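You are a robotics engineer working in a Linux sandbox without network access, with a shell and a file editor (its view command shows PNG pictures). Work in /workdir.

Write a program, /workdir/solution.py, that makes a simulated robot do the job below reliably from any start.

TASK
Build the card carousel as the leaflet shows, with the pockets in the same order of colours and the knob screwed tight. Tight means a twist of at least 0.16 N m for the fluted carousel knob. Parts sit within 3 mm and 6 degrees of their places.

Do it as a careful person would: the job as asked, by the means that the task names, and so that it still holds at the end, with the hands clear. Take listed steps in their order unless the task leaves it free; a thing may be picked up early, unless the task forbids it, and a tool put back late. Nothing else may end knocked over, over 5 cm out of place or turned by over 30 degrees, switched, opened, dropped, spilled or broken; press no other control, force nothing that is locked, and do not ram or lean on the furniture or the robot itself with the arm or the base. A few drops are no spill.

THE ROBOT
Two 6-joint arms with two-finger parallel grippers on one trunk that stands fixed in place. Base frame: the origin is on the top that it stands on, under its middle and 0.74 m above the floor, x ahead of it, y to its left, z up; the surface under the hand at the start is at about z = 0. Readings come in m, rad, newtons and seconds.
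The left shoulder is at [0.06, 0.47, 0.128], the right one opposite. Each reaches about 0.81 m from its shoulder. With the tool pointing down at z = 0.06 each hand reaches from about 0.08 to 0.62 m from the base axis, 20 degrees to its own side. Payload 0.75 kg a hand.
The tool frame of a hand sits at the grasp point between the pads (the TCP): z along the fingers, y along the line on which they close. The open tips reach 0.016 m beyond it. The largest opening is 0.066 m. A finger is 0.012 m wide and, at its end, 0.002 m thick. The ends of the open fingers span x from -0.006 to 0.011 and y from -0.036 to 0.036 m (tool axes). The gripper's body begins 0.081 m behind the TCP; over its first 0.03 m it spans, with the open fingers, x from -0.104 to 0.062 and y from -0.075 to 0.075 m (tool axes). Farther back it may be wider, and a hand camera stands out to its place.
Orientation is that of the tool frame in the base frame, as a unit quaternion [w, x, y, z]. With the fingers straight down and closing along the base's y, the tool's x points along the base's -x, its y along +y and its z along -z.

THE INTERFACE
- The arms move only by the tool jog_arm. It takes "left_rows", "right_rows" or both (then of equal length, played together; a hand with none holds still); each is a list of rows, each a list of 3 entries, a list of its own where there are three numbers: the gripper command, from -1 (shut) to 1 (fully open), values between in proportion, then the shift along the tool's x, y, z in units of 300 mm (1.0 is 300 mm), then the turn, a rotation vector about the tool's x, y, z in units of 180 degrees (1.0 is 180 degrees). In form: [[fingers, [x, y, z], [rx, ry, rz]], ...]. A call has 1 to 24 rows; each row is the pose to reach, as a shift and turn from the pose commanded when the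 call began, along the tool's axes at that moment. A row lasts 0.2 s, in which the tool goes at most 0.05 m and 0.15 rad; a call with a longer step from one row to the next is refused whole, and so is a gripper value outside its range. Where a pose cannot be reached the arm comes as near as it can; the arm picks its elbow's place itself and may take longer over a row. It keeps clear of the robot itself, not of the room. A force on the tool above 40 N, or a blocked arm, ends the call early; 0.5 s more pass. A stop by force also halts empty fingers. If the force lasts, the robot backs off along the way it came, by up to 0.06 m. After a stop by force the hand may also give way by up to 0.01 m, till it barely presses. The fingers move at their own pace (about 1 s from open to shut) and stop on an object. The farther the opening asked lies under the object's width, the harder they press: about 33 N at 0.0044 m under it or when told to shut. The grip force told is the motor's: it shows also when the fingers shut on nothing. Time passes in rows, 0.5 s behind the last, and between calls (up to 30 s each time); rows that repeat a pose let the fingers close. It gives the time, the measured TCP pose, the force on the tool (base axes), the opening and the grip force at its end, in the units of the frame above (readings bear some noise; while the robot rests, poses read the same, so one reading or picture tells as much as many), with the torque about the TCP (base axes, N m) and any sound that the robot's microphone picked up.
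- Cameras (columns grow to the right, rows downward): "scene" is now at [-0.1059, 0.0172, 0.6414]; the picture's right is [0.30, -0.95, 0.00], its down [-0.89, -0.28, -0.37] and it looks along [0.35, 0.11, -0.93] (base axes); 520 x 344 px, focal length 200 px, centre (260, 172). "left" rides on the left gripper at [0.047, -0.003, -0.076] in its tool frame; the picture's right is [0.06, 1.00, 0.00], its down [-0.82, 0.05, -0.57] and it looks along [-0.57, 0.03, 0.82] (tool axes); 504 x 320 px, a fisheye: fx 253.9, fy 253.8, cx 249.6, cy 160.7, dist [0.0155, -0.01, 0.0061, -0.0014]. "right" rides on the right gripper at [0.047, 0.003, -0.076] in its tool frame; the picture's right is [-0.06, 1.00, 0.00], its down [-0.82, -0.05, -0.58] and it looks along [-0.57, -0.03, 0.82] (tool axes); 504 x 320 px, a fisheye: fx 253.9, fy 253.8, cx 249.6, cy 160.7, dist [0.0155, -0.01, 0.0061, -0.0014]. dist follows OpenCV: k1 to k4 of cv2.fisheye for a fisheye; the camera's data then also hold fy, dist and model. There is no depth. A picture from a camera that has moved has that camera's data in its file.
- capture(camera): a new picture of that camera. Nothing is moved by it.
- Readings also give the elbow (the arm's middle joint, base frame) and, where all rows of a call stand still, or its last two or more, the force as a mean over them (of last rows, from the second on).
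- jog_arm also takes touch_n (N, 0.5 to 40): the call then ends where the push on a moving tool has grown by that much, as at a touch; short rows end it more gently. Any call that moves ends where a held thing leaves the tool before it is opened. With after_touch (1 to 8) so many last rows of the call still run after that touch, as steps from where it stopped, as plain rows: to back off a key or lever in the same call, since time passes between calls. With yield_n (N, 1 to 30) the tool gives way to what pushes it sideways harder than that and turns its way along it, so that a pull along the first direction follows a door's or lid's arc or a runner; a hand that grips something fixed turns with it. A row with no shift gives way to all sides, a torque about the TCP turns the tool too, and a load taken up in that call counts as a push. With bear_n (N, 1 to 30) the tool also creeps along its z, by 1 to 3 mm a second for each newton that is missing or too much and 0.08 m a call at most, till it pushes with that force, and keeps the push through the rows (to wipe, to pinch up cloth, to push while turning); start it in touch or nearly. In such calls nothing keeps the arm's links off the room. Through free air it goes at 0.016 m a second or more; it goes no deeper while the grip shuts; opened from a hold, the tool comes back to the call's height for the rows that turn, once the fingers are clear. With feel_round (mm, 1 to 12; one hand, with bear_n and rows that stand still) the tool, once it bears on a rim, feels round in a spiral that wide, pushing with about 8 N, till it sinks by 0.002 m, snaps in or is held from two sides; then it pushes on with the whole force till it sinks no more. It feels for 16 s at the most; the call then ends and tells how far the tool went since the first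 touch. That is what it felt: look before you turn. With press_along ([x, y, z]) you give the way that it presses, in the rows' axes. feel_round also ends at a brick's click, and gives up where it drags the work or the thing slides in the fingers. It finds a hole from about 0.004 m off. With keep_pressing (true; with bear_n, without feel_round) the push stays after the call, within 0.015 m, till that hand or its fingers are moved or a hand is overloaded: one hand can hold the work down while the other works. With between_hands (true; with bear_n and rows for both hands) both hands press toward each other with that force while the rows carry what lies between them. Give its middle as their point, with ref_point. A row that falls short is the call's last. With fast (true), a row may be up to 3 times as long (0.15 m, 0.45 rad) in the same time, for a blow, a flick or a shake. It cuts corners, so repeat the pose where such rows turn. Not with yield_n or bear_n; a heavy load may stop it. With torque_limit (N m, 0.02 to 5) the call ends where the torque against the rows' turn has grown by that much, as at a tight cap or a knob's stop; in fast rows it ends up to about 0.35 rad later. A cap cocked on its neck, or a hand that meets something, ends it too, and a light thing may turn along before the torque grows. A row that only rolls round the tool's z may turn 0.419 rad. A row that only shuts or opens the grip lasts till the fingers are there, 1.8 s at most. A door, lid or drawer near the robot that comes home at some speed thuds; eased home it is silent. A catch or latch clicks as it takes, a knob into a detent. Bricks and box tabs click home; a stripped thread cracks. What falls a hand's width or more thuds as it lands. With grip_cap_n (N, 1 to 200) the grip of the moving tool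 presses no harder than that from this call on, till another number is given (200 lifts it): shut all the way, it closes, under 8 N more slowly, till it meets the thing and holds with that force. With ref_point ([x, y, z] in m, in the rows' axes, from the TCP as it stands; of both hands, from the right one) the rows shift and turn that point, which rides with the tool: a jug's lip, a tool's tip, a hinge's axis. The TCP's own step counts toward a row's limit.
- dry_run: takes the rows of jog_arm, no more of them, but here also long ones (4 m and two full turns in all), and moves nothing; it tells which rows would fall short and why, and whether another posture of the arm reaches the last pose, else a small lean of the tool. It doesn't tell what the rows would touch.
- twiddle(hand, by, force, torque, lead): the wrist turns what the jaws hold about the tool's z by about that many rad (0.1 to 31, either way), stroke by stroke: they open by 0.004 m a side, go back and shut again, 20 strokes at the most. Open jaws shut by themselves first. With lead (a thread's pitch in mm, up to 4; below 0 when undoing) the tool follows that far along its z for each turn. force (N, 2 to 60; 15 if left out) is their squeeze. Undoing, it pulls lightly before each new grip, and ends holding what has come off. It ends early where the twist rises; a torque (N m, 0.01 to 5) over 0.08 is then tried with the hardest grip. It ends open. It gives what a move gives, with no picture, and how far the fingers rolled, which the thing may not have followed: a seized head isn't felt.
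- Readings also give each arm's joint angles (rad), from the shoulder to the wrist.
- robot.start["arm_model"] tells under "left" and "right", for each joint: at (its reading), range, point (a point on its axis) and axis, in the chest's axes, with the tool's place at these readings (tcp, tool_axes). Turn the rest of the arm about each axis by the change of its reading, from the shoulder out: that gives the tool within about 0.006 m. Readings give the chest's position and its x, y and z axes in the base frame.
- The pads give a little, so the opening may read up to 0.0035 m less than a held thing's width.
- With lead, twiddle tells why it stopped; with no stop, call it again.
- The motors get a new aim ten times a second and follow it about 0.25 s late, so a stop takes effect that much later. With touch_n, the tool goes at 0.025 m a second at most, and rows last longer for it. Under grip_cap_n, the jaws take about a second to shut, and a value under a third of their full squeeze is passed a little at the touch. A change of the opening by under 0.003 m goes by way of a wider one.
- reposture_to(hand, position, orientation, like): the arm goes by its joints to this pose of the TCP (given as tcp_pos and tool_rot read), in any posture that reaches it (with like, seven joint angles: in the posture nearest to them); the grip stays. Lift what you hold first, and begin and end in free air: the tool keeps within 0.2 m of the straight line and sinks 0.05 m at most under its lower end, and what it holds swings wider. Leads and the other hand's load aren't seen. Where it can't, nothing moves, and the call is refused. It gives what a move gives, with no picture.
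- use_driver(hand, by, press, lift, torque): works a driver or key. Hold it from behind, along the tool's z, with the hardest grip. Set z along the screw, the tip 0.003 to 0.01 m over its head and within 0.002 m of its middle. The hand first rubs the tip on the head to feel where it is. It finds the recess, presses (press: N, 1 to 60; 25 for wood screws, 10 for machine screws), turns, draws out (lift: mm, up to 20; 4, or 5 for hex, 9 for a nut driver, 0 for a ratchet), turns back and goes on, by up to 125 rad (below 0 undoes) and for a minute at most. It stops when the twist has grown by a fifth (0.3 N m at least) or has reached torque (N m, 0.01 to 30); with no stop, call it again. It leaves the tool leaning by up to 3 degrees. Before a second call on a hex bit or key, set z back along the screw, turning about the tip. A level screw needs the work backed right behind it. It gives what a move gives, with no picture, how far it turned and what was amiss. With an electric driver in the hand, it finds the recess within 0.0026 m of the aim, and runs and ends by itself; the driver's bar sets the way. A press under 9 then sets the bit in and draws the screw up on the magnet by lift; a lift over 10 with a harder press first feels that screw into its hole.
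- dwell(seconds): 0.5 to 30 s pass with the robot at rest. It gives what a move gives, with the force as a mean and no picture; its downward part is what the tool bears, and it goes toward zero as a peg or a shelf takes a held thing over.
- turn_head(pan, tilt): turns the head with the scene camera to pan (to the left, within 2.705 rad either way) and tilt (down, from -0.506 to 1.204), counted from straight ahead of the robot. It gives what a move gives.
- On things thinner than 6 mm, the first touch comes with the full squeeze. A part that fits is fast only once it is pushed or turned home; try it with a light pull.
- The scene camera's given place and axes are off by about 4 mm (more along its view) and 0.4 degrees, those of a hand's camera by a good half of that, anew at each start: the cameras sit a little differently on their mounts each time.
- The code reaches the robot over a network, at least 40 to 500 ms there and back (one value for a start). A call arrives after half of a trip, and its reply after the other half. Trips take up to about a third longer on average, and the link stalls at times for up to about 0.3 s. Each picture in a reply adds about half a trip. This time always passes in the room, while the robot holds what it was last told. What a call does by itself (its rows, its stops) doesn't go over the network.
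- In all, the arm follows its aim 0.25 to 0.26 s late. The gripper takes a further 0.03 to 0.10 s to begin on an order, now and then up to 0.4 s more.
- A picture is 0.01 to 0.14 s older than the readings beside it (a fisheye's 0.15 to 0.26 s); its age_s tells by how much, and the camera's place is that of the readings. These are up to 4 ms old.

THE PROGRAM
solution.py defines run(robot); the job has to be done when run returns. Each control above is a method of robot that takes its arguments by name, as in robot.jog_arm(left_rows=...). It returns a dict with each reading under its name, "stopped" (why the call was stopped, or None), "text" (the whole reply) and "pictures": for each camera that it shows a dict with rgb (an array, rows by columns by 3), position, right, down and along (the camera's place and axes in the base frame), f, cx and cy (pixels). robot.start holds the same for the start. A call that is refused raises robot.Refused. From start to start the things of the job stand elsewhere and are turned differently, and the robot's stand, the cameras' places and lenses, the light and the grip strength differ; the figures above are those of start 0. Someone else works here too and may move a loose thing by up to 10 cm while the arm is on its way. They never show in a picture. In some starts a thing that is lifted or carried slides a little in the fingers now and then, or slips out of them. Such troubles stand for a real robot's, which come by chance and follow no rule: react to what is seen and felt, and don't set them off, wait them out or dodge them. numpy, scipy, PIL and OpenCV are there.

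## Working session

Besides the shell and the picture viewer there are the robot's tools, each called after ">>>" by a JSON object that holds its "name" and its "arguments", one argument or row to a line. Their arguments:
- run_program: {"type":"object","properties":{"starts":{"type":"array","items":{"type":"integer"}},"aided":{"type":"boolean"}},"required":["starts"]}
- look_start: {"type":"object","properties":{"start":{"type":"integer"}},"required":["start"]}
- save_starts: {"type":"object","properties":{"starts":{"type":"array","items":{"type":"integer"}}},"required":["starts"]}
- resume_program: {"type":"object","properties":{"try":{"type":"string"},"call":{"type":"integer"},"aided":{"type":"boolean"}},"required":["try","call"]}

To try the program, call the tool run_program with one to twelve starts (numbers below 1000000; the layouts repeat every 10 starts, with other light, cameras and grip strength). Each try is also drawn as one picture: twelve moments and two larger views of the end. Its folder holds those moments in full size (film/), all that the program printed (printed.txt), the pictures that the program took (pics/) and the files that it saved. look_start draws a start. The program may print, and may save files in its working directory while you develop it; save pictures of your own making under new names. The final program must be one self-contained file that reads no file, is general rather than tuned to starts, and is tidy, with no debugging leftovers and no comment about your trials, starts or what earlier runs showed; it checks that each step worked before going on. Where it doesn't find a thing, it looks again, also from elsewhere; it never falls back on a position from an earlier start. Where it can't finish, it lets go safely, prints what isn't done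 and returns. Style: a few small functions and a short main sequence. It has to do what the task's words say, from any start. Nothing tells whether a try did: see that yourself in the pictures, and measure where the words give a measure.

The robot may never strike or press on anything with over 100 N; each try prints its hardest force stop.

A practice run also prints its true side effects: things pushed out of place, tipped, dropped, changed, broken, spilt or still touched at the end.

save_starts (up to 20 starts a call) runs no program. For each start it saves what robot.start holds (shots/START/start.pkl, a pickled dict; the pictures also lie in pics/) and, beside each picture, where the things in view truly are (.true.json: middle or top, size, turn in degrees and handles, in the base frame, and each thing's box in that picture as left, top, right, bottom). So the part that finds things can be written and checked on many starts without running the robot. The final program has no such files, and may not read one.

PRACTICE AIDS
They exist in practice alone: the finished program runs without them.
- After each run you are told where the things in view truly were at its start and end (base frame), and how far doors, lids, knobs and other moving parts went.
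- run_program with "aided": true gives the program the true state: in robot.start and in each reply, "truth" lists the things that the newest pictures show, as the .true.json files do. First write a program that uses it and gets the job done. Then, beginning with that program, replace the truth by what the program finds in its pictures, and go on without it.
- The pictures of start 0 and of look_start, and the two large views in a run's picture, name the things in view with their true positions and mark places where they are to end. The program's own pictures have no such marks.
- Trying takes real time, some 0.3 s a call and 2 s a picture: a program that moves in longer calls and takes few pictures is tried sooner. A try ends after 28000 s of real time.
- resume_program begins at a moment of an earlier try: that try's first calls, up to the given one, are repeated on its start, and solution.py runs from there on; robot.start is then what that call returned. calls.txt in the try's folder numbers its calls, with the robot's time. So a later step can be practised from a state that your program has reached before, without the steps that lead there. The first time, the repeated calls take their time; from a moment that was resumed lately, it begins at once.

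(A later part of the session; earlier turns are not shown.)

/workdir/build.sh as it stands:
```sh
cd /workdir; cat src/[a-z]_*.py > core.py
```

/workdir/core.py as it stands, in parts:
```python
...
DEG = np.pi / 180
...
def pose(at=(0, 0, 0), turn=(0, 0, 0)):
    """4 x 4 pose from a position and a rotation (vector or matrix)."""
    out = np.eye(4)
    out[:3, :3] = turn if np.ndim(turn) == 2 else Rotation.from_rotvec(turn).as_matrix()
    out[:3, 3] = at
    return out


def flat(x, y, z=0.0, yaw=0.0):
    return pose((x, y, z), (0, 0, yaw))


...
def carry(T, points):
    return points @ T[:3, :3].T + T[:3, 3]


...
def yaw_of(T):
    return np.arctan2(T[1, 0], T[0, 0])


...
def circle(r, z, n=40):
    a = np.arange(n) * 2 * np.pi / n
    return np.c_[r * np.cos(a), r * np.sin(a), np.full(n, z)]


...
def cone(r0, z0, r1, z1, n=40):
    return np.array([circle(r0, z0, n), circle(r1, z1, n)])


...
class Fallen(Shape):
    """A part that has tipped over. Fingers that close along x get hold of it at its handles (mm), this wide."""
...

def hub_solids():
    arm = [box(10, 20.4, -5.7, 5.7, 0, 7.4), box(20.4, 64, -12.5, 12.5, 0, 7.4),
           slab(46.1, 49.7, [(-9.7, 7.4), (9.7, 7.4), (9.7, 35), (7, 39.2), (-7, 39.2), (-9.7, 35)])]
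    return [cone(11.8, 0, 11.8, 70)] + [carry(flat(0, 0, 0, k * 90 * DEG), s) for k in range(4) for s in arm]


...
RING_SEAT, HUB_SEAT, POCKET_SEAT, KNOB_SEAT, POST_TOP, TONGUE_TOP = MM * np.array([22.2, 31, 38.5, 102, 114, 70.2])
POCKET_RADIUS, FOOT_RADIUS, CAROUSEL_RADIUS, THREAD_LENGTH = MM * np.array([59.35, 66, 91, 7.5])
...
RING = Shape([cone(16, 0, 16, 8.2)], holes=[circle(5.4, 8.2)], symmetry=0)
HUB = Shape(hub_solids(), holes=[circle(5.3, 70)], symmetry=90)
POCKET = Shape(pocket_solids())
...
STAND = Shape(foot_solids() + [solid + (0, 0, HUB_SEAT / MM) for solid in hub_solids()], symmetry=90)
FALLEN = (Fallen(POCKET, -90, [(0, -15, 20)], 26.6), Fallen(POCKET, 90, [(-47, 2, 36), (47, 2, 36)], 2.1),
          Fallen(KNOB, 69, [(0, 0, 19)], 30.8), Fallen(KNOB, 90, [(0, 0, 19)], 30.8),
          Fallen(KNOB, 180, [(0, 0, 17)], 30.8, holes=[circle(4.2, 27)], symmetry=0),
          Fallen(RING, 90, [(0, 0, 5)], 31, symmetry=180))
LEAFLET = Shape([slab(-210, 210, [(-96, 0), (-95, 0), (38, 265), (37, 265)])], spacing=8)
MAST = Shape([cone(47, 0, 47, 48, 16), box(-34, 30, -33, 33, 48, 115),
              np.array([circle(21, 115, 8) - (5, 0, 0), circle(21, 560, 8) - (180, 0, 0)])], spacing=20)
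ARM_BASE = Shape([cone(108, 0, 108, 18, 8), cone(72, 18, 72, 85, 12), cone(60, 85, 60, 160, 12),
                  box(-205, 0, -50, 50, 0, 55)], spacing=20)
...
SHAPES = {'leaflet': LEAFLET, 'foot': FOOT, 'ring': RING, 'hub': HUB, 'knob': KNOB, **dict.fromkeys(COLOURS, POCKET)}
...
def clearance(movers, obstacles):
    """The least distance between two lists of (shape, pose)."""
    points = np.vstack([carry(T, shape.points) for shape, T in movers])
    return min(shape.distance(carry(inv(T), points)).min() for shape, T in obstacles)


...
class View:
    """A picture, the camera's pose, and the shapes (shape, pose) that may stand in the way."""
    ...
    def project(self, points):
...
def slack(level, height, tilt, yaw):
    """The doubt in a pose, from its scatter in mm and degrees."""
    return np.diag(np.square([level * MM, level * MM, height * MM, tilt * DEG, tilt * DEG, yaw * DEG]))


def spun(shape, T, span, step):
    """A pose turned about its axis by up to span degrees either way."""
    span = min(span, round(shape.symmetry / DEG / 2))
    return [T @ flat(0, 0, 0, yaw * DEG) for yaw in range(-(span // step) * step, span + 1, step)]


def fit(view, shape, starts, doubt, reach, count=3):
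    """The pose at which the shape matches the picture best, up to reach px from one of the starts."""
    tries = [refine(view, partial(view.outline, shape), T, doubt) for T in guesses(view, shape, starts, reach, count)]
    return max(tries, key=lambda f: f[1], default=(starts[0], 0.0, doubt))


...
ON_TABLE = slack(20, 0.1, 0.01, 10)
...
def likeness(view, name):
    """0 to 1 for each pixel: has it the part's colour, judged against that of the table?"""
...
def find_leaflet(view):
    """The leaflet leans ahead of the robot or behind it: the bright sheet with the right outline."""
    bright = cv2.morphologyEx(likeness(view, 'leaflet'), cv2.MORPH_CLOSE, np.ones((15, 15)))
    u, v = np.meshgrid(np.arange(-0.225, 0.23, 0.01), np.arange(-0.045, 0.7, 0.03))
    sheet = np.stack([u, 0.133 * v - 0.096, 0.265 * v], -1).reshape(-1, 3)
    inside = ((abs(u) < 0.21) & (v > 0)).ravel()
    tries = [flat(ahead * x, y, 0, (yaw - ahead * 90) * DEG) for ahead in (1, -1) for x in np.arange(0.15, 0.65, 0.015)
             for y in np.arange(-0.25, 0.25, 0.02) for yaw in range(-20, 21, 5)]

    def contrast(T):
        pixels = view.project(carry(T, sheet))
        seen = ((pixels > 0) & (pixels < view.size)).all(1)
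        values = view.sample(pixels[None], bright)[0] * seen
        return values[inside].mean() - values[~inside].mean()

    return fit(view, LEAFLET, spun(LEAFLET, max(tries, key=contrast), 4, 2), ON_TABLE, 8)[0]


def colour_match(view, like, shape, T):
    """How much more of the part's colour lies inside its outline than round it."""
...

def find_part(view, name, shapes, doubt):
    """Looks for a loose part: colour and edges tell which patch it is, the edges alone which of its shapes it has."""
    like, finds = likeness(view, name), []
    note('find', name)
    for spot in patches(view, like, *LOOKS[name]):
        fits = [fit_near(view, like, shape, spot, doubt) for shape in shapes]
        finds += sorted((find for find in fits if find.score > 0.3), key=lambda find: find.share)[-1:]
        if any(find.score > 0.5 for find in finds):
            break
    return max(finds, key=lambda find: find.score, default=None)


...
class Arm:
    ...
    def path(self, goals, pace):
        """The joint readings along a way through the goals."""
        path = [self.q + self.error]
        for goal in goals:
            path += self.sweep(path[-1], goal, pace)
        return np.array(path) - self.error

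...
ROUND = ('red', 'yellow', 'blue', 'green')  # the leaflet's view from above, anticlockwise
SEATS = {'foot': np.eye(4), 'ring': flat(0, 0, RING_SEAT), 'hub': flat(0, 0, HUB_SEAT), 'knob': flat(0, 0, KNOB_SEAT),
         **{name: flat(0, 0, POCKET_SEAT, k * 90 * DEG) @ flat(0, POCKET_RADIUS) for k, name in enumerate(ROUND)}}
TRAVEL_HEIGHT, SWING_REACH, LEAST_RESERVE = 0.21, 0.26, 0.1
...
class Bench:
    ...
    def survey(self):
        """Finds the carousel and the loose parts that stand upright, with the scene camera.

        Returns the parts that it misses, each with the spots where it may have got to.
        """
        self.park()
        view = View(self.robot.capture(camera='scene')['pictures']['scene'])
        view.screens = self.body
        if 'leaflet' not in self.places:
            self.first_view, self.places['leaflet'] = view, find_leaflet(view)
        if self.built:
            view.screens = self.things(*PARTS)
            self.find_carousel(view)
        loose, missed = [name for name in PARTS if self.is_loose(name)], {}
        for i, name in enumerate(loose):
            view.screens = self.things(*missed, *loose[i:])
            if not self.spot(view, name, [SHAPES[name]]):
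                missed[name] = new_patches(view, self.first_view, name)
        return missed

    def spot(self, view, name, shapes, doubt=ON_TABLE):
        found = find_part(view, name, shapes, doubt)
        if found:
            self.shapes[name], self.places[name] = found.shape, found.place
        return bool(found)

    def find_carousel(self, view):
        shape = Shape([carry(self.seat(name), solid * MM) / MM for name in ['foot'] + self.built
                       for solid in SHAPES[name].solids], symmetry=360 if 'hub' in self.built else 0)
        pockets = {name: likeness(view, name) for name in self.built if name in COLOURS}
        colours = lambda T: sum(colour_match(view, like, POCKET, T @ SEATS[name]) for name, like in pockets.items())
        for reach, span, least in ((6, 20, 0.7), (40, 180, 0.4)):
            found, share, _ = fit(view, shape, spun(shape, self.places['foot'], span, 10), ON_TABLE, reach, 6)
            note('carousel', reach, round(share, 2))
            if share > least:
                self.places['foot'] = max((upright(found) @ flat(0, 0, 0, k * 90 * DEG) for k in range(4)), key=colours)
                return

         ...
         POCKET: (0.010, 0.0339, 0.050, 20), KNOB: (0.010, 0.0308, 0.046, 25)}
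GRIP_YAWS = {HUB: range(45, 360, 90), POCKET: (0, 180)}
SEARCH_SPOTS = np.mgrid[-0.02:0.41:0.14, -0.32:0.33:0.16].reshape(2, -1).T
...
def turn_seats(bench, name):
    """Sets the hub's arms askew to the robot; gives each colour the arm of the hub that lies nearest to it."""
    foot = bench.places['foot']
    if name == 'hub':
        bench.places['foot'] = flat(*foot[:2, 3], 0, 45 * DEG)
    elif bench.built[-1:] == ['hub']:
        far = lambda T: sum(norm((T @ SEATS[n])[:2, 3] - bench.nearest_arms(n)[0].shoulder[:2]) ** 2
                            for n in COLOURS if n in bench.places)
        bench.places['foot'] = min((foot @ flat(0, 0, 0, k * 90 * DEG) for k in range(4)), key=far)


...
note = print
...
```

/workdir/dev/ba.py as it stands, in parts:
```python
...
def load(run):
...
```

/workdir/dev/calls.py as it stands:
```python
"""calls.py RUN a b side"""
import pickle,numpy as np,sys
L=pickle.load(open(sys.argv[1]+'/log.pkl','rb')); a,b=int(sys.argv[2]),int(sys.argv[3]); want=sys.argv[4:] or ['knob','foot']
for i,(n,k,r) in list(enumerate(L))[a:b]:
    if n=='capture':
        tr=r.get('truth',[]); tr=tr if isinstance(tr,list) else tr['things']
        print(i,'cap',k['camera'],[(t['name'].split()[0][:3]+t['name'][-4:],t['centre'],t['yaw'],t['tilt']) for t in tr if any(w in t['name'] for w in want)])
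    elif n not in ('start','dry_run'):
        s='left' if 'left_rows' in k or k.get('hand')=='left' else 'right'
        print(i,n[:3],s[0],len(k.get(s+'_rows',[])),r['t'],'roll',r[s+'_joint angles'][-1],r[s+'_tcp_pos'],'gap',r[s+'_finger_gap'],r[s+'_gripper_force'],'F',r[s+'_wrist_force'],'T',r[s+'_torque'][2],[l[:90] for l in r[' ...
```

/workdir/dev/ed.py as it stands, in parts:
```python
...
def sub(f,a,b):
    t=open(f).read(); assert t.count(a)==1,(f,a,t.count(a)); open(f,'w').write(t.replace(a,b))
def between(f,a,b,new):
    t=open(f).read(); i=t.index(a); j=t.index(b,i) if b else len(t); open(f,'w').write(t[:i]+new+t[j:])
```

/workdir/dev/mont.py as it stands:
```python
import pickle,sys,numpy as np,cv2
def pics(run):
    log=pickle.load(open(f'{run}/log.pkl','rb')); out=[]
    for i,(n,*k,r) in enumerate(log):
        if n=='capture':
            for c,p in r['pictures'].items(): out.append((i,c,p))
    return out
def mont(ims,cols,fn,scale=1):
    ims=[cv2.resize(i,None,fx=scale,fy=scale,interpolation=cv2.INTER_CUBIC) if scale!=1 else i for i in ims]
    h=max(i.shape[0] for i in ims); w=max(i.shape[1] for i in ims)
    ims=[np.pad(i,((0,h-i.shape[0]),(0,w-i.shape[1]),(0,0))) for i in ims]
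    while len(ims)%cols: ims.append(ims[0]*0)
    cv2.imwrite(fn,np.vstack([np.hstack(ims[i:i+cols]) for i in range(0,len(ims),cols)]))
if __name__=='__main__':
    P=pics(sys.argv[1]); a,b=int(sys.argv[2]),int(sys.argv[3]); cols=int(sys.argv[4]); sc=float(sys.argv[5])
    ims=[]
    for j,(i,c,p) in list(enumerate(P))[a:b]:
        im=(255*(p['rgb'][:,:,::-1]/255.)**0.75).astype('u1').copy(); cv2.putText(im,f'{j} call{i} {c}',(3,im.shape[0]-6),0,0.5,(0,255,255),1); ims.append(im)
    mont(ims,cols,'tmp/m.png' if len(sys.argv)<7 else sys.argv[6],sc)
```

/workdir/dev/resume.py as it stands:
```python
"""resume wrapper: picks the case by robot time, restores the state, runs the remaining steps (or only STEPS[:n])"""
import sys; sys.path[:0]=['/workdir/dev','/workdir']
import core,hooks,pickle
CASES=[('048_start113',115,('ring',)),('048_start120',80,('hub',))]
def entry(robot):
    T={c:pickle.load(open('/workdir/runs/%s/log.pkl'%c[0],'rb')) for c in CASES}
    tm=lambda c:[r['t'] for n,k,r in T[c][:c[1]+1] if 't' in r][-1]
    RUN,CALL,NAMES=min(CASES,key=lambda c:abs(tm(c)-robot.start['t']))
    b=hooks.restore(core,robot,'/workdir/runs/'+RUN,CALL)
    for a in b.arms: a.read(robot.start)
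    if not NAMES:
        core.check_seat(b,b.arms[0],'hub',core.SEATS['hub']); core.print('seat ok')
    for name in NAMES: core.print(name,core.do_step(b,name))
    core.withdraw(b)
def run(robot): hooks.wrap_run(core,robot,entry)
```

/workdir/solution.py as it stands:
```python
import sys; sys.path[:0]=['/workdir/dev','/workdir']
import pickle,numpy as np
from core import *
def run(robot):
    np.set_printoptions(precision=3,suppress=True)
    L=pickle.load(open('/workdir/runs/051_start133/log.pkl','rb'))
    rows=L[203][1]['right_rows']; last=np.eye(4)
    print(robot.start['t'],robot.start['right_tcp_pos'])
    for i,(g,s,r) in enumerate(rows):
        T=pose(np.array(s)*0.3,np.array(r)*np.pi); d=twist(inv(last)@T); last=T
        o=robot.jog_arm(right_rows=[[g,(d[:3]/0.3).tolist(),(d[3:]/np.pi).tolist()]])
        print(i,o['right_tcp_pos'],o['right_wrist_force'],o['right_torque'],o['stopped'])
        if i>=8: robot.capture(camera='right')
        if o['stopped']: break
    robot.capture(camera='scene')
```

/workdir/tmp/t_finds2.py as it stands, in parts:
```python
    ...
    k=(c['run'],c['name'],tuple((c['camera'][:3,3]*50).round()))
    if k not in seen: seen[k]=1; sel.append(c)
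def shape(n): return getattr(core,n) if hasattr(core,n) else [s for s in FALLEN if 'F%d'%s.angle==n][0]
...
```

```bash
cd /workdir && cat dev/ed.py && cp -r src tmp/src_051 && cat > tmp/e16.py <<'P'
from ed import *
sub(A,"""    return [cone(11.8, 0, 11.8, 70)] + [carry(flat(0, 0, 0, k * 90 * DEG), s) for k in range(4) for s in arm]""",
"""    return [cone(11.8, 0, 11.8, 70)] + [carry(flat(0, 0, 0, yaw * DEG), s) for yaw in HUB_ARMS for s in arm]""")
sub(A,"""def hub_solids():""","""HUB_ARMS = (45, 135, 225, 315)


def hub_solids():""")
sub(A,"""FALLEN = (Fallen(POCKET, -90,""","""RING_ON_EDGE = Fallen(RING, 90, [(0, 0, 5)], 31, symmetry=180)
FALLEN = (Fallen(POCKET, -90,""")
sub(A,"""          Fallen(RING, 90, [(0, 0, 5)], 31, symmetry=180))""","""          RING_ON_EDGE, Fallen(HUB, 132.6, [(0, 0, 58)], 23.6))""")
sub(D,"""**{name: flat(0, 0, POCKET_SEAT, k * 90 * DEG) @ flat(0, POCKET_RADIUS) for k, name in enumerate(ROUND)}}""",
"""**{name: flat(0, 0, POCKET_SEAT, yaw * DEG) @ flat(0, POCKET_RADIUS) for name, yaw in zip(ROUND, HUB_ARMS)}}""")
sub(J,"GRIP_YAWS = {HUB: range(45, 360, 90),","GRIP_YAWS = {HUB: range(0, 360, 90),")
sub(J,"flat(*foot[:2, 3], 0, 45 * DEG)","flat(*foot[:2, 3])")
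sub(B,'''def find_part(view, name, shapes, doubt):''','''def is_margin(view, find):
    """The leaflet's white margin looks much like the ring on its edge."""
    leaflet = [screen for screen in view.screens if screen[0] is LEAFLET]
    return find.shape is RING_ON_EDGE and clearance([(find.shape, find.place)], leaflet) < 0.04


def find_part(view, name, shapes, doubt):''')
sub(B,"""        finds += sorted((find for find in fits if find.score > 0.3), key=lambda find: find.share)[-1:]""",
"""        likely = [find for find in fits if find.score > 0.3 and not is_margin(view, find)]
        finds += sorted(likely, key=lambda find: find.share)[-1:]""")
sub(D,"""            if not self.spot(view, name, [SHAPES[name]]):
""","""            if not (self.spot(view, name, [SHAPES[name]]) or name == 'ring' and self.spot_on_foot(view)):
""")
sub(D,'''    def find_carousel(self, view):''','''    def spot_on_foot(self, view):
        """Has the ring come down on the slope of the foot?"""
        perches = [self.places['foot'] @ flat(0, 0, 0, yaw * DEG) @ pose((r, 0, 0.0187 - 0.144 * r), (0, 0.143, 0))
                   for r in np.arange(0.036, 0.067, 0.006) for yaw in range(0, 360, 8) if 'foot' in self.places]
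        if perches:
            found, share, _ = fit(view, RING, perches, slack(3, 0.5, 1, 1), 1)
            note('on foot', round(share, 2), round(colour_match(view, likeness(view, 'ring'), RING, found), 2))
            if share * colour_match(view, likeness(view, 'ring'), RING, found) > 0.35:
                self.shapes['ring'], self.places['ring'] = RING, found
                return True
        return False

    def find_carousel(self, view):''')
P
PYTHONPATH=dev python tmp/e16.py && sh build.sh && timeout 550 python tmp/t_finds2.py | grep -v "^True"
```

```text
A,B,C,D,J=['/workdir/src/%s.py'%n for n in('a_geometry','b_vision','c_arm','d_bench','e_job')]
def sub(f,a,b):
    t=open(f).read(); assert t.count(a)==1,(f,a,t.count(a)); open(f,'w').write(t.replace(a,b))
def between(f,a,b,new):
    t=open(f).read(); i=t.index(a); j=t.index(b,i) if b else len(t); open(f,'w').write(t[:i]+new+t[j:])
```

```bash
cd /workdir && sed -i "s/    if k not in seen: seen\[k\]=1; sel.append(c)/    if k not in seen and eval(sys.argv[1]): seen[k]=1; sel.append(c)/" tmp/t_finds2.py && export OMP_NUM_THREADS=1 OPENBLAS_NUM_THREADS=1 && time timeout 280 python tmp/t_finds2.py "c['name']=='ring'"; time timeout 280 python tmp/t_finds2.py "c['name']=='hub' and c['call']<150"
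```

```text
143 views
False 133 150 ring 90 0.77 0.3 vis 1.0 off 0.216 [0.215 0.14 ] leaf [-0.202 -0.219]
False 133 182 ring 0 0.74 0.33 vis 0.54 off 0.268 [0.235 0.055] leaf [-0.117 -0.202]
False 133 200 ring 90 0.75 0.31 vis 1.0 off 0.267 [0.19  0.205] leaf [-0.269 -0.241]
False 137 220 ring 90 0.88 0.33 vis 1.0 off 0.39 [0.205 0.22 ] leaf [-0.241 -0.264]
False 137 240 ring 90 0.61 0.31 vis 1.0 off 0.489 [ 0.49  -0.432] leaf [0.389 0.067]
False 137 274 ring 90 0.77 0.32 vis 1.0 off 0.207 [ 0.294 -0.111] leaf [ 0.083 -0.151]
False 137 319 ring 0 0.62 0.39 vis 1.0 off 0.147 [0.117 0.196] leaf [-0.21 -0.35]
False 137 323 ring 90 1.0 0.48 vis 0.5 off 0.504 [ 0.221 -0.298] leaf [ 0.274 -0.211]
False 137 355 ring 90 0.76 0.35 vis 0.91 off 0.431 [ 0.219 -0.26 ] leaf [ 0.237 -0.216]
False 137 397 ring 0 0.63 0.35 vis 1.0 off 0.19 [0.129 0.181] leaf [-0.197 -0.337]
False 137 952 ring 90 0.64 0.38 vis 0.79 off 0.132 [-0.117  0.231] leaf [-0.229 -0.586]
False 113 8 ring 90 0.85 0.44 vis 1.0 off 0.003 [ 0.153 -0.075] leaf [ 0.009 -0.279]
False 113 41 ring 90 0.9 0.39 vis 1.0 off 0.001 [ 0.127 -0.165] leaf [ 0.097 -0.309]
True 130 63 ring 0 0.91 0.65 vis 1.0 off 0.001 [ 0.2   -0.102] leaf [ 0.144 -0.295]
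True 133 143 ring 0 0.9 0.31 vis 0.83 off 0.231 [ 0.156 -0.068] leaf [ 0.003 -0.285]
True 134 72 ring 0 0.9 0.59 vis 1.0 off 0.006 [0.311 0.081] leaf [-0.052 -0.192]
True 135 39 ring 0 0.89 0.59 vis 1.0 off 0.014 [ 0.241 -0.135] leaf [ 0.033 -0.195]
True 136 61 ring 0 0.89 0.6 vis 1.0 off 0.01 [-0.018 -0.173] leaf [ 0.123 -0.469]
11 views
True 130 143 hub 0 0.92 0.69 vis 1.0 off 0.007 [0.059 0.255] leaf [-0.219 -0.421]
True 132 124 hub 132.6 0.84 0.47 vis 1.0 off 0.006 [-0.038  0.13 ] leaf [-0.071 -0.544]
True 132 128 hub 132.6 0.83 0.45 vis 1.0 off 0.006 [-0.038  0.13 ] leaf [-0.071 -0.544]
True 135 120 hub 0 0.84 0.63 vis 1.0 off 0.004 [-0.     0.151] leaf [-0.255 -0.434]
True 136 144 hub 0 0.95 0.75 vis 1.0 off 0.008 [0.037 0.244] leaf [-0.284 -0.361]
True 138 102 hub 0 0.92 0.77 vis 1.0 off 0.005 [ 0.192 -0.25 ] leaf [-0.258 -0.357]
real	3m30.621s
user	6m52.709s
sys	0m0.954s

real	1m42.878s
user	3m15.580s
sys	0m0.884s
```

```bash
cd /workdir && sed -i "s/^CASES=.*/CASES=[('051_start133',52,('ring',)),('051_start132',114,('hub',))]/" dev/resume.py && cp dev/resume.py solution.py && sed -n 50,55p runs/051_start133/calls.txt; sed -n 112,117p runs/051_start132/calls.txt
```

```text
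50 111.0 s jog_arm
51 114.0 s jog_arm
52 115.1 s reposture_to
53 117.1 s jog_arm
54 118.9 s jog_arm
55 124.6 s jog_arm
112 231.5 s jog_arm
113 234.1 s jog_arm
114 235.1 s reposture_to
115 237.0 s jog_arm
116 238.8 s jog_arm
117 244.4 s jog_arm
```

>>> {"name": "resume_program", "arguments": {
  "try": "051_start133",
  "call": 52,
  "aided": true
}}

```text
start 133: the program ran to its end; ended at 4871 s after 1805 calls; force stops 0; side effects: none; picture: runs/053_start133/film.png
truly, at the start (base frame, m): carousel foot middle [0.186, 0.058, 0.057], turned -10.0 degrees; white thrust ring middle [0.204, -0.337, 0.004], turned -40.0 degrees; grey carousel hub middle [0.064, 0.304, 0.035], turned -61.0 degrees; red card pocket middle [0.202, -0.136, 0.025], turned 105.0 degrees; yellow card pocket middle [0.191, 0.298, 0.025], turned -92.0 degrees; blue card pocket middle [0.348, 0.278, 0.025], turned -90.0 degrees; green card pocket middle [0.057, -0.328, 0.025], turned -167.0 degrees; fluted carousel knob middle [0.05, -0.117, 0.014], turned -1.0 degrees
truly, at the end (base frame, m): carousel foot middle [0.179, 0.011, 0.057], turned -9.0 degrees; white thrust ring middle [0.161, -0.027, 0.019], turned -9.0 degrees; grey carousel hub middle [0.064, 0.304, 0.035], turned -61.0 degrees; red card pocket middle [0.202, -0.136, 0.025], turned 105.0 degrees; yellow card pocket middle [0.191, 0.298, 0.025], turned -92.0 degrees; blue card pocket middle [0.348, 0.278, 0.025], turned -90.0 degrees; green card pocket middle [0.057, -0.328, 0.025], turned -167.0 degrees; fluted carousel knob middle [0.05, -0.117, 0.014], turned -1.0 degrees
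TROUBLE 15 the ring is not where it was
TROUBLE 275 the ring is not to be found
TROUBLE 538 the ring is not to be found
TROUBLE 793 the ring is not to be found
TROUBLE 1031 the ring is not to be found
TROUBLE 1293 the ring is not to be found
TROUBLE 1563 the ring is not to be found
TROUBLE 1803 the ring is not to be found
ring False
```

>>> {"name": "resume_program", "arguments": {
  "try": "051_start132",
  "call": 114,
  "aided": true
}}

```text
start 132: the program ran to its end; ended at 7811 s after 1622 calls; force stops 1, the hardest at 40 N; side effects: carousel hub on the floor; picture: runs/054_start132/film.png
truly, at the start (base frame, m): carousel foot middle [0.164, -0.053, 0.057], turned -43.0 degrees; white thrust ring middle [0.29, -0.251, 0.004], turned -36.0 degrees; grey carousel hub middle [0.063, 0.257, 0.035], turned 176.0 degrees; red card pocket middle [0.078, -0.238, 0.025], turned 122.0 degrees; yellow card pocket middle [0.261, 0.379, 0.025], turned 161.0 degrees; blue card pocket middle [0.151, 0.124, 0.025], turned 130.0 degrees; green card pocket middle [0.134, -0.345, 0.025], turned -165.0 degrees; fluted carousel knob middle [-0.017, -0.253, 0.014], turned 155.0 degrees; leaflet middle [0.48, -0.005, 0.133], turned -99.0 degrees
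truly, at the end (base frame, m): carousel foot middle [0.178, -0.02, 0.057], turned -43.0 degrees; white thrust ring middle [0.178, -0.019, 0.026], turned 6.0 degrees; red card pocket middle [0.078, -0.238, 0.025], turned 122.0 degrees; yellow card pocket middle [0.261, 0.379, 0.025], turned 161.0 degrees; blue card pocket middle [0.151, 0.124, 0.025], turned 130.0 degrees; green card pocket middle [0.134, -0.345, 0.025], turned -165.0 degrees; fluted carousel knob middle [-0.017, -0.253, 0.014], turned 155.0 degrees
TROUBLE 20 the left arm fell short: stopped in row 5 (left hand): the force on the tool passed its limit at 40 N (the readings are from after the stop); the commanded pose is now the measured one
TROUBLE 251 the hub is not to be found
TROUBLE 479 the hub is not to be found
TROUBLE 707 the hub is not to be found
TROUBLE 936 the hub is not to be found
TROUBLE 1164 the hub is not to be found
TROUBLE 1392 the hub is not to be found
TROUBLE 1622 the hub is not to be found
hub False
```

```bash
cd /workdir; grep -v "^find\|  part" runs/053_start133/notes.txt | head -14; python dev/calls.py runs/053_start133 0 16 ring | cut -c1-170;  grep -v "^find\|  part" runs/054_start132/notes.txt | head -12; python dev/calls.py runs/054_start132 0 26 hub | cut -c1-190; python dev/show.py runs/053_start133 0:3 3 1; cp tmp/m.png tmp/m1.png; python dev/show.py runs/054_start132 0:6 3 1; python -c "
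import cv2,numpy as np
a,b=cv2.imread('tmp/m1.png'),cv2.imread('tmp/m.png'); w=min(a.shape[1],b.shape[1]); cv2.imwrite('tmp/m.png',np.vstack([a[:,:w],b[:,:w]]))"
```

```text
foot [179.5  15.6] [179.5  15.6] [7.8 7.8] {'red': 9}
== ring 4
post 0.7 [70. 31. 38. 42.] [-0.  -0.1 -0. ] 0.0
post 0.79 [72. 79. 40. 45.] [ 0.1 -0.1  0. ] 0.7
TROUBLE 15 the ring is not where it was
TROUBLE 275 the ring is not to be found
TROUBLE 538 the ring is not to be found
TROUBLE 793 the ring is not to be found
TROUBLE 1031 the ring is not to be found
TROUBLE 1293 the ring is not to be found
TROUBLE 1563 the ring is not to be found
TROUBLE 1803 the ring is not to be found
ring False
1 jog r 24 121.3 roll 0.002 [0.2952, -0.3835, 0.2472] gap 0.0428 0.1 F [-7.3, -2.0, -8.9] T -0.06 
2 jog r 9 123.9 roll 0.005 [0.3118, -0.463, 0.2616] gap 0.0428 0.1 F [-0.7, 0.9, -2.5] T -0.01 
3 cap scene [('whiring', [0.161, -0.027, 0.019], -9.0, 9)]
5 jog l 3 134.8 roll 0.005 [0.332, 0.4724, 0.2618] gap 0.0504 0.1 F [5.1, 0.1, 4.1] T 0.0 
6 jog l 24 140.6 roll 0.005 [0.1617, 0.0954, 0.2074] gap 0.0504 0.1 F [-2.4, 10.2, -6.5] T 0.0 
7 jog l 10 143.4 roll 0.005 [0.1835, 0.0038, 0.1796] gap 0.0504 0.1 F [-2.2, 8.7, -2.9] T 0.07 
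8 cap left [('whiring', [0.161, -0.027, 0.019], -9.0, 9)]
9 jog l 5 146.2 roll 0.021 [0.1756, -0.0035, 0.1422] gap 0.0504 0.0 F [-0.1, -0.3, -1.0] T 0.02 
10 cap left [('whiring', [0.161, -0.027, 0.019], -9.0, 9)]
11 jog l 3 148.2 roll 0.021 [0.1756, -0.0038, 0.1423] gap 0.0504 0.0 F [1.5, -5.4, 1.1] T -0.02 
12 jog l 24 153.9 roll 0.524 [0.1856, 0.2317, 0.2087] gap 0.0504 0.1 F [-0.3, -0.6, -3.8] T -0.04 
13 jog l 24 159.5 roll 0.92 [0.3233, 0.1273, 0.072] gap 0.0504 0.0 F [-0.9, 1.2, -0.4] T -0.03 
14 cap left [('whiring', [0.161, -0.027, 0.019], -9.0, 9)]
15 jog l 24 165.8 roll 0.459 [0.3033, 0.3538, 0.2368] gap 0.0504 0.1 F [-5.2, 1.0, -7.0] T 0.0 
carousel 6 0.95
foot [180.8 -16.2] [180.8 -16.2] [8.3 8.3] {'blue': 10}
== hub 9
TROUBLE 20 the left arm fell short: stopped in row 5 (left hand): the force on the tool passed its limit at 40 N (the readings are from after the stop); the commanded pose is now the measured one
carousel 6 0.96
TROUBLE 251 the hub is not to be found
carousel 6 0.95
TROUBLE 479 the hub is not to be found
carousel 6 0.96
TROUBLE 707 the hub is not to be found
carousel 6 0.95
TROUBLE 936 the hub is not to be found
1 jog l 24 241.8 roll 0.031 [0.3195, 0.418, 0.2565] gap 0.0359 0.0 F [-5.9, 0.5, -7.7] T 0.06 
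2 jog l 7 244.0 roll 0.014 [0.3235, 0.4547, 0.2615] gap 0.0359 0.2 F [3.7, 0.7, -0.1] T -0.02 
3 cap scene [('gre hub', [-0.04, 0.128, 0.033], -62.0, 133)]
5 jog l 3 258.0 roll 0.014 [0.3237, 0.4542, 0.2626] gap 0.0659 0.0 F [1.0, -0.9, -2.7] T 0.0 
6 jog l 24 263.6 roll 0.325 [0.0622, 0.2064, 0.2303] gap 0.0659 0.0 F [2.3, -8.1, 6.6] T -0.07 
7 jog l 15 267.4 roll 0.41 [-0.0624, 0.2238, 0.1351] gap 0.0659 0.1 F [0.2, 2.3, -0.4] T -0.04 
8 cap left [('gre hub', [-0.04, 0.128, 0.033], -62.0, 133)]
10 jog l 3 283.3 roll 0.414 [-0.0626, 0.2226, 0.1358] gap 0.0402 0.0 F [-2.4, -4.9, 2.1] T -0.04 
11 jog l 24 288.9 roll 1.52 [-0.0464, 0.126, 0.1761] gap 0.0402 0.0 F [0.4, -2.3, 5.8] T -0.08 
12 jog l 3 290.3 roll 1.52 [-0.0457, 0.1261, 0.1749] gap 0.0402 0.2 F [-0.1, -3.6, 0.8] T -0.09 
13 cap left [('gre hub', [-0.04, 0.128, 0.033], -62.0, 133)]
14 jog l 7 295.2 roll 1.353 [0.0011, 0.1177, 0.1313] gap 0.0402 0.2 F [0.9, -4.2, 0.3] T -0.07 
15 cap left [('gre hub', [-0.04, 0.128, 0.033], -62.0, 133)]
16 jog l 5 297.8 roll 1.344 [-0.007, 0.1191, 0.0988] gap 0.0402 0.0 F [-0.2, 4.5, -3.2] T 0.09 
17 cap left [('gre hub', [-0.04, 0.128, 0.033], -62.0, 133)]
18 jog l 6 300.2 roll 1.304 [-0.018, 0.1138, 0.058] gap 0.0363 0.0 F [-0.2, 1.8, -7.3] T 0.05 ['stops so far: 1, the hardest at 40 N', 'stopped in row 5 (left hand): the force on the tool pa
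19 rep l 0 301.3 roll 1.302 [-0.0177, 0.1129, 0.0593] gap 0.0363 0.0 F [0.8, -2.0, 2.0] T -0.06 ['heard: thud', 'stops so far: 1, the hardest at 40 N']
20 jog l 24 307.0 roll 0.782 [0.197, 0.2435, 0.234] gap 0.0402 0.0 F [-0.8, 0.7, -7.8] T 0.04 ['stops so far: 1, the hardest at 40 N']
21 jog l 24 312.6 roll 0.007 [0.3237, 0.4539, 0.2625] gap 0.0402 0.1 F [-7.8, -0.7, -7.8] T 0.08 ['stops so far: 1, the hardest at 40 N']
22 jog l 2 313.8 roll 0.007 [0.3239, 0.454, 0.2628] gap 0.0402 0.0 F [-2.1, 1.5, -3.7] T 0.03 ['stops so far: 1, the hardest at 40 N']
23 cap scene [('gre hub', [0.205, -0.347, -0.703], 0.0, 120)]
25 jog l 3 326.5 roll 0.007 [0.324, 0.4527, 0.2645] gap 0.0659 0.0 F [0.1, -0.6, -0.8] T 0.03 ['stops so far: 1, the hardest at 40 N']
351 pictures
320 pictures
```

View /workdir/tmp/m.png

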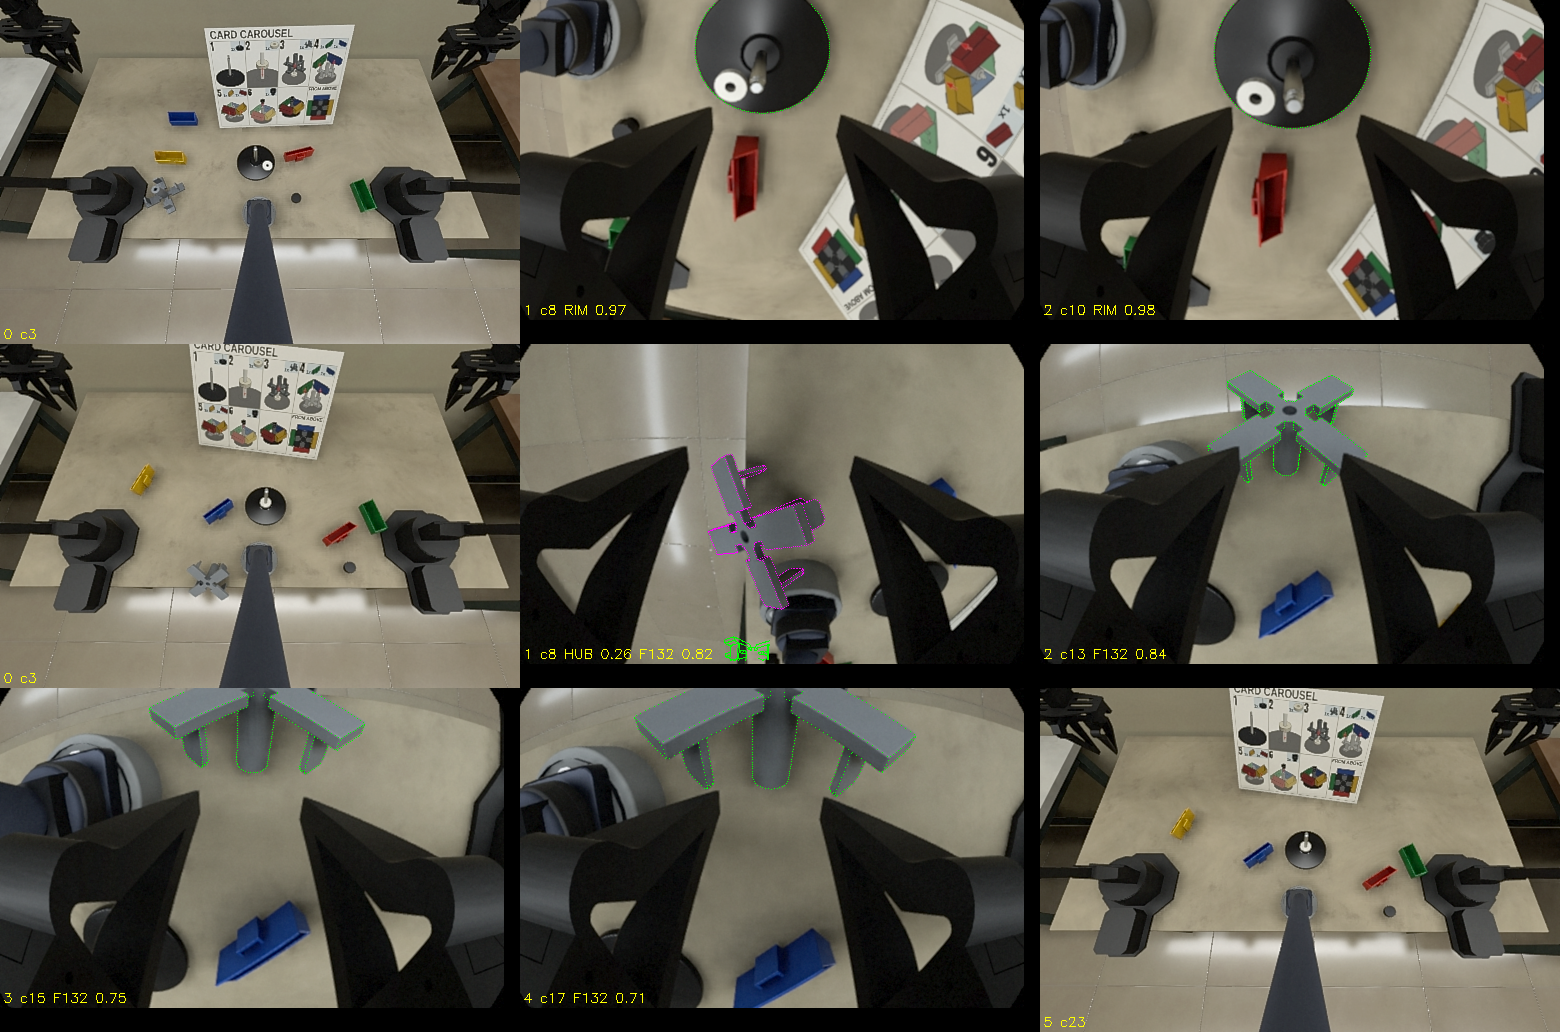

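```bash
cd /workdir && grep -n -A8 "find ring" runs/053_start133/notes.txt | head -44 | cut -c1-120; grep -c "on foot" runs/053_start133/notes.txt; grep "on foot" runs/053_start133/notes.txt | head -3
```

```text
13:find ring
14-  part 0 [-105.7  342.2   -0. ] 0.39 0.09
15-  part 0 [-84.5  56.7   0. ] 0.46 -0.01
16-  part 0 [336.8  92.5   0. ] 0.54 0.2
17-  part 0 [333.2 137.7  -0. ] 0.59 0.32
18-  part 0 [-84.5 -78.9   0. ] 0.47 -0.05
19-  part 0 [ 361.4 -261.7   -0. ] 0.69 -0.04
20-find knob
21-  part 0 [  49.7 -112.1   -0. ] 1.0 0.92
--
39:find ring
40-  part 0 [-107.5  345.2    0. ] 0.41 0.09
41-  part 0 [-115.3   55.8    0. ] 0.48 0.03
42-  part 0 [-83.6 -94.7   0. ] 0.43 -0.06
43-  part 0 [ 351.3 -252.2   -0. ] 0.67 0.31
44-  part 0 [-124.4 -325.9    0. ] 0.52 0.05
45-  part 0 [ -82.9 -274.2    0. ] 0.53 0.03
46-find knob
47-  part 0 [  49.7 -112.2   -0. ] 1.0 0.92
48:find ring
49:find ring
50-  part 0 [ 357.7 -259.8   -0. ] 0.54 0.08
51-  part 90 [ 356.8 -271.    -0.6] 0.85 0.6
52-  part 0 [ 485.6 -270.9   -0.2] 0.38 0.03
53-  part 90 [ 480.2 -280.8   -0.5] 0.54 0.33
54:find ring
55:find ring
56:find ring
57:find ring
58:find ring
59:find ring
60-  part 0 [  58.6 -244.9   -0.1] 0.04 0.0
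61-  part 90 [  70.  -244.2   -0. ] 0.05 0.0
62-  part 0 [ 356.2 -185.8   -0.1] 0.34 0.03
63-  part 90 [ 345.3 -202.9   -0.5] 0.63 0.29
64:find ring
65-  part 0 [  83.6 -280.9    0.2] 0.1 -0.01
66-  part 90 [  90.1 -283.5    0. ] 0.19 0.02
67-  part 0 [ 117.  -284.5    0.2] 0.13 -0.01
68-  part 90 [ 122.7 -307.6    0. ] 0.4 -0.03
69-  part 0 [ 187.8 -364.4    0. ] 0.02 0.0
70-  part 90 [ 191.  -353.1   -0. ] 0.03 -0.0
71-  part 0 [ 403.4 -265.1    0.2] 0.2 -0.01
72-  part 90 [ 461.5 -234.3    0.7] 0.33 -0.08
0
```

```bash
cd /workdir && cat > tmp/t_leaf.py <<'P'
import sys; sys.path[:0]=['/workdir/dev','/workdir']
import core,pickle,numpy as np,glob,cv2
from core import *
from mont import mont
np.set_printoptions(precision=3,suppress=True)
ims=[]
for run in sorted(glob.glob('runs/051_*')):
    L=pickle.load(open(run+'/log.pkl','rb'))
    r=[r for n,k,r in L if n=='capture' and k['camera']=='scene'][0]
    v=View(r['pictures']['scene']); v.screens=[(MAST,np.eye(4))]+[(ARM_BASE,flat(.06,y)) for y in(.47,-.47)]
    T=find_leaflet(v)
    t=[t for n,k,r in L for t in (r.get('truth') or []) if 'leaf' in t['name']][:1]
    print(run[-3:],T[:3,3],round(yaw_of(T)/DEG),[(t['centre'],t['size'],t['yaw']) for t in t])
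    im=cv2.resize(v.lens['rgb'][:,:,::-1],None,fx=2,fy=2,interpolation=cv2.INTER_CUBIC)
    px=v.project(carry(T,LEAFLET.points))
    for p in px: cv2.circle(im,tuple(((p+.5)*2).astype(int).tolist()),0,(0,0,255),-1)
    c=(v.project(carry(T,np.array([0,-.096,0])))*2).astype(int); 
    im=cv2.copyMakeBorder(im,200,200,200,200,0)[c[1]+200-110:c[1]+200+50,c[0]+200-190:c[0]+200+190]
    ims.append(im)
mont(ims,4,'tmp/m.png')
P
timeout 300 python tmp/t_leaf.py
```

```text
130 [0.489 0.054 0.   ] -87 [([0.46, 0.045, 0.133], [0.42, 0.193, 0.265], -87.0)]
131 [-0.192 -0.065  0.   ] 87 [([-0.187, -0.069, 0.133], [0.42, 0.193, 0.265], 84.0)]
132 [ 0.494 -0.006  0.   ] -97 [([0.48, -0.005, 0.133], [0.42, 0.193, 0.265], -99.0)]
133 [ 0.441 -0.054  0.   ] -88 [([0.423, -0.06, 0.133], [0.42, 0.193, 0.265], -88.0)]
134 [ 0.49  -0.006 -0.   ] -101 [([0.487, -0.009, 0.133], [0.42, 0.193, 0.265], -101.0)]
135 [ 0.435 -0.101  0.   ] -90 [([0.429, -0.102, 0.133], [0.42, 0.193, 0.265], -89.0)]
136 [0.431 0.008 0.   ] -83 [([0.407, 0.011, 0.133], [0.42, 0.193, 0.265], -83.0)]
137 [ 0.451 -0.039 -0.   ] -94 [([0.446, -0.046, 0.133], [0.42, 0.193, 0.265], -95.0)]
138 [-0.19  -0.031 -0.   ] 96 [([-0.191, -0.034, 0.133], [0.42, 0.193, 0.265], 100.0)]
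139 [ 0.469 -0.088  0.   ] -95 [([0.454, -0.096, 0.133], [0.42, 0.193, 0.265], -94.0)]
```

View /workdir/tmp/m.png

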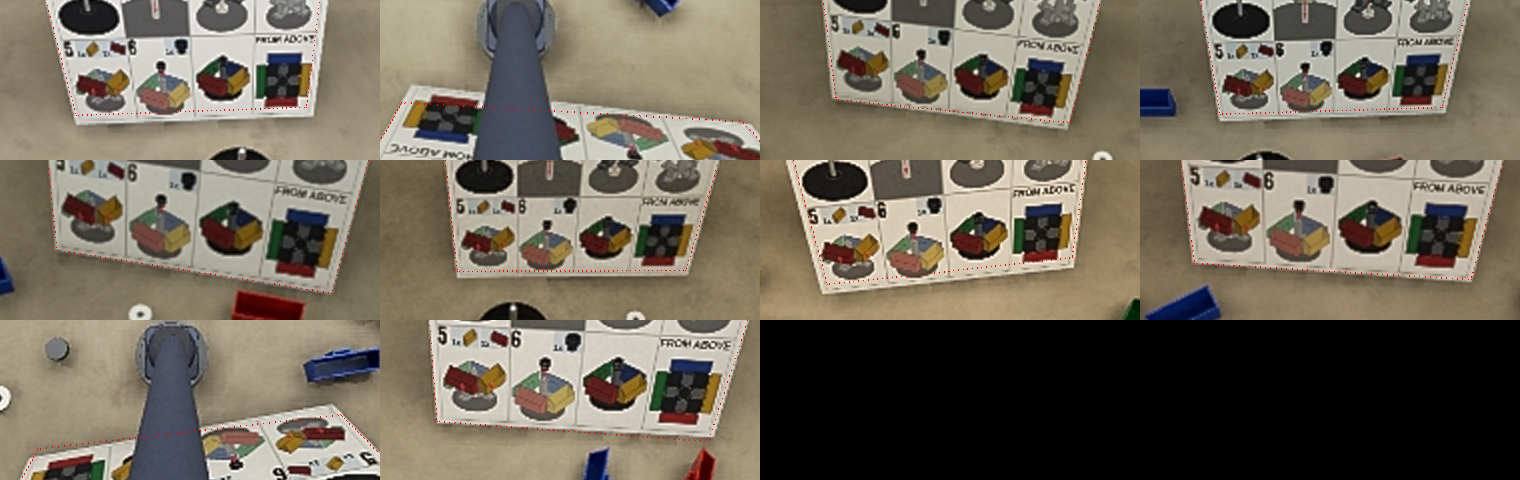

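```bash
cd /workdir && cp -r src tmp/src_054 && cp tmp/src_051/*.py src/ && cat > tmp/e17.py <<'P'
from ed import *
sub(A,"""FALLEN = (Fallen(POCKET, -90,""","""RING_ON_EDGE = Fallen(RING, 90, [(0, 0, 5)], 31, symmetry=180)
FALLEN = (Fallen(POCKET, -90,""")
sub(A,"""symmetry=0),
          Fallen(RING, 90, [(0, 0, 5)], 31, symmetry=180))""","""symmetry=0), RING_ON_EDGE)""")
sub(B,'''def find_part(view, name, shapes, doubt):''','''def is_margin(view, find):
    """The leaflet's white margin looks much like the ring on its edge."""
    leaflet = [screen for screen in view.screens if screen[0] is LEAFLET]
    return find.shape is RING_ON_EDGE and clearance([(find.shape, find.place)], leaflet) < 0.04


def find_part(view, name, shapes, doubt):''')
sub(B,"""        finds += sorted((find for find in fits if find.score > 0.3), key=lambda find: find.share)[-1:]""",
"""        likely = [find for find in fits if find.score > 0.3 and not is_margin(view, find)]
        finds += sorted(likely, key=lambda find: find.share)[-1:]""")
sub(B,"""    return fit(view, LEAFLET, spun(LEAFLET, max(tries, key=contrast), 4, 2), ON_TABLE, 8)[0]""",
"""    blank = View({**view.lens, 'rgb': cv2.morphologyEx(view.image, cv2.MORPH_CLOSE, np.ones((15, 15)))})
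    blank.screens = view.screens
    return fit(blank, LEAFLET.between(-1, 130), spun(LEAFLET, max(tries, key=contrast), 6, 2), ON_TABLE, 10)[0]""")
P
PYTHONPATH=dev python tmp/e17.py && sh build.sh && timeout 300 python tmp/t_leaf.py
```

```text
130 [0.47  0.045 0.   ] -88 [([0.46, 0.045, 0.133], [0.42, 0.193, 0.265], -87.0)]
131 [-0.184 -0.071 -0.   ] 84 [([-0.187, -0.069, 0.133], [0.42, 0.193, 0.265], 84.0)]
132 [ 0.489 -0.004  0.   ] -99 [([0.48, -0.005, 0.133], [0.42, 0.193, 0.265], -99.0)]
133 [ 0.426 -0.056  0.   ] -88 [([0.423, -0.06, 0.133], [0.42, 0.193, 0.265], -88.0)]
134 [ 0.491 -0.006 -0.   ] -101 [([0.487, -0.009, 0.133], [0.42, 0.193, 0.265], -101.0)]
135 [ 0.427 -0.101  0.   ] -88 [([0.429, -0.102, 0.133], [0.42, 0.193, 0.265], -89.0)]
136 [0.408 0.012 0.   ] -85 [([0.407, 0.011, 0.133], [0.42, 0.193, 0.265], -83.0)]
137 [ 0.451 -0.039  0.   ] -95 [([0.446, -0.046, 0.133], [0.42, 0.193, 0.265], -95.0)]
138 [-0.19  -0.027 -0.   ] 100 [([-0.191, -0.034, 0.133], [0.42, 0.193, 0.265], 100.0)]
139 [ 0.466 -0.089  0.   ] -96 [([0.454, -0.096, 0.133], [0.42, 0.193, 0.265], -94.0)]
```

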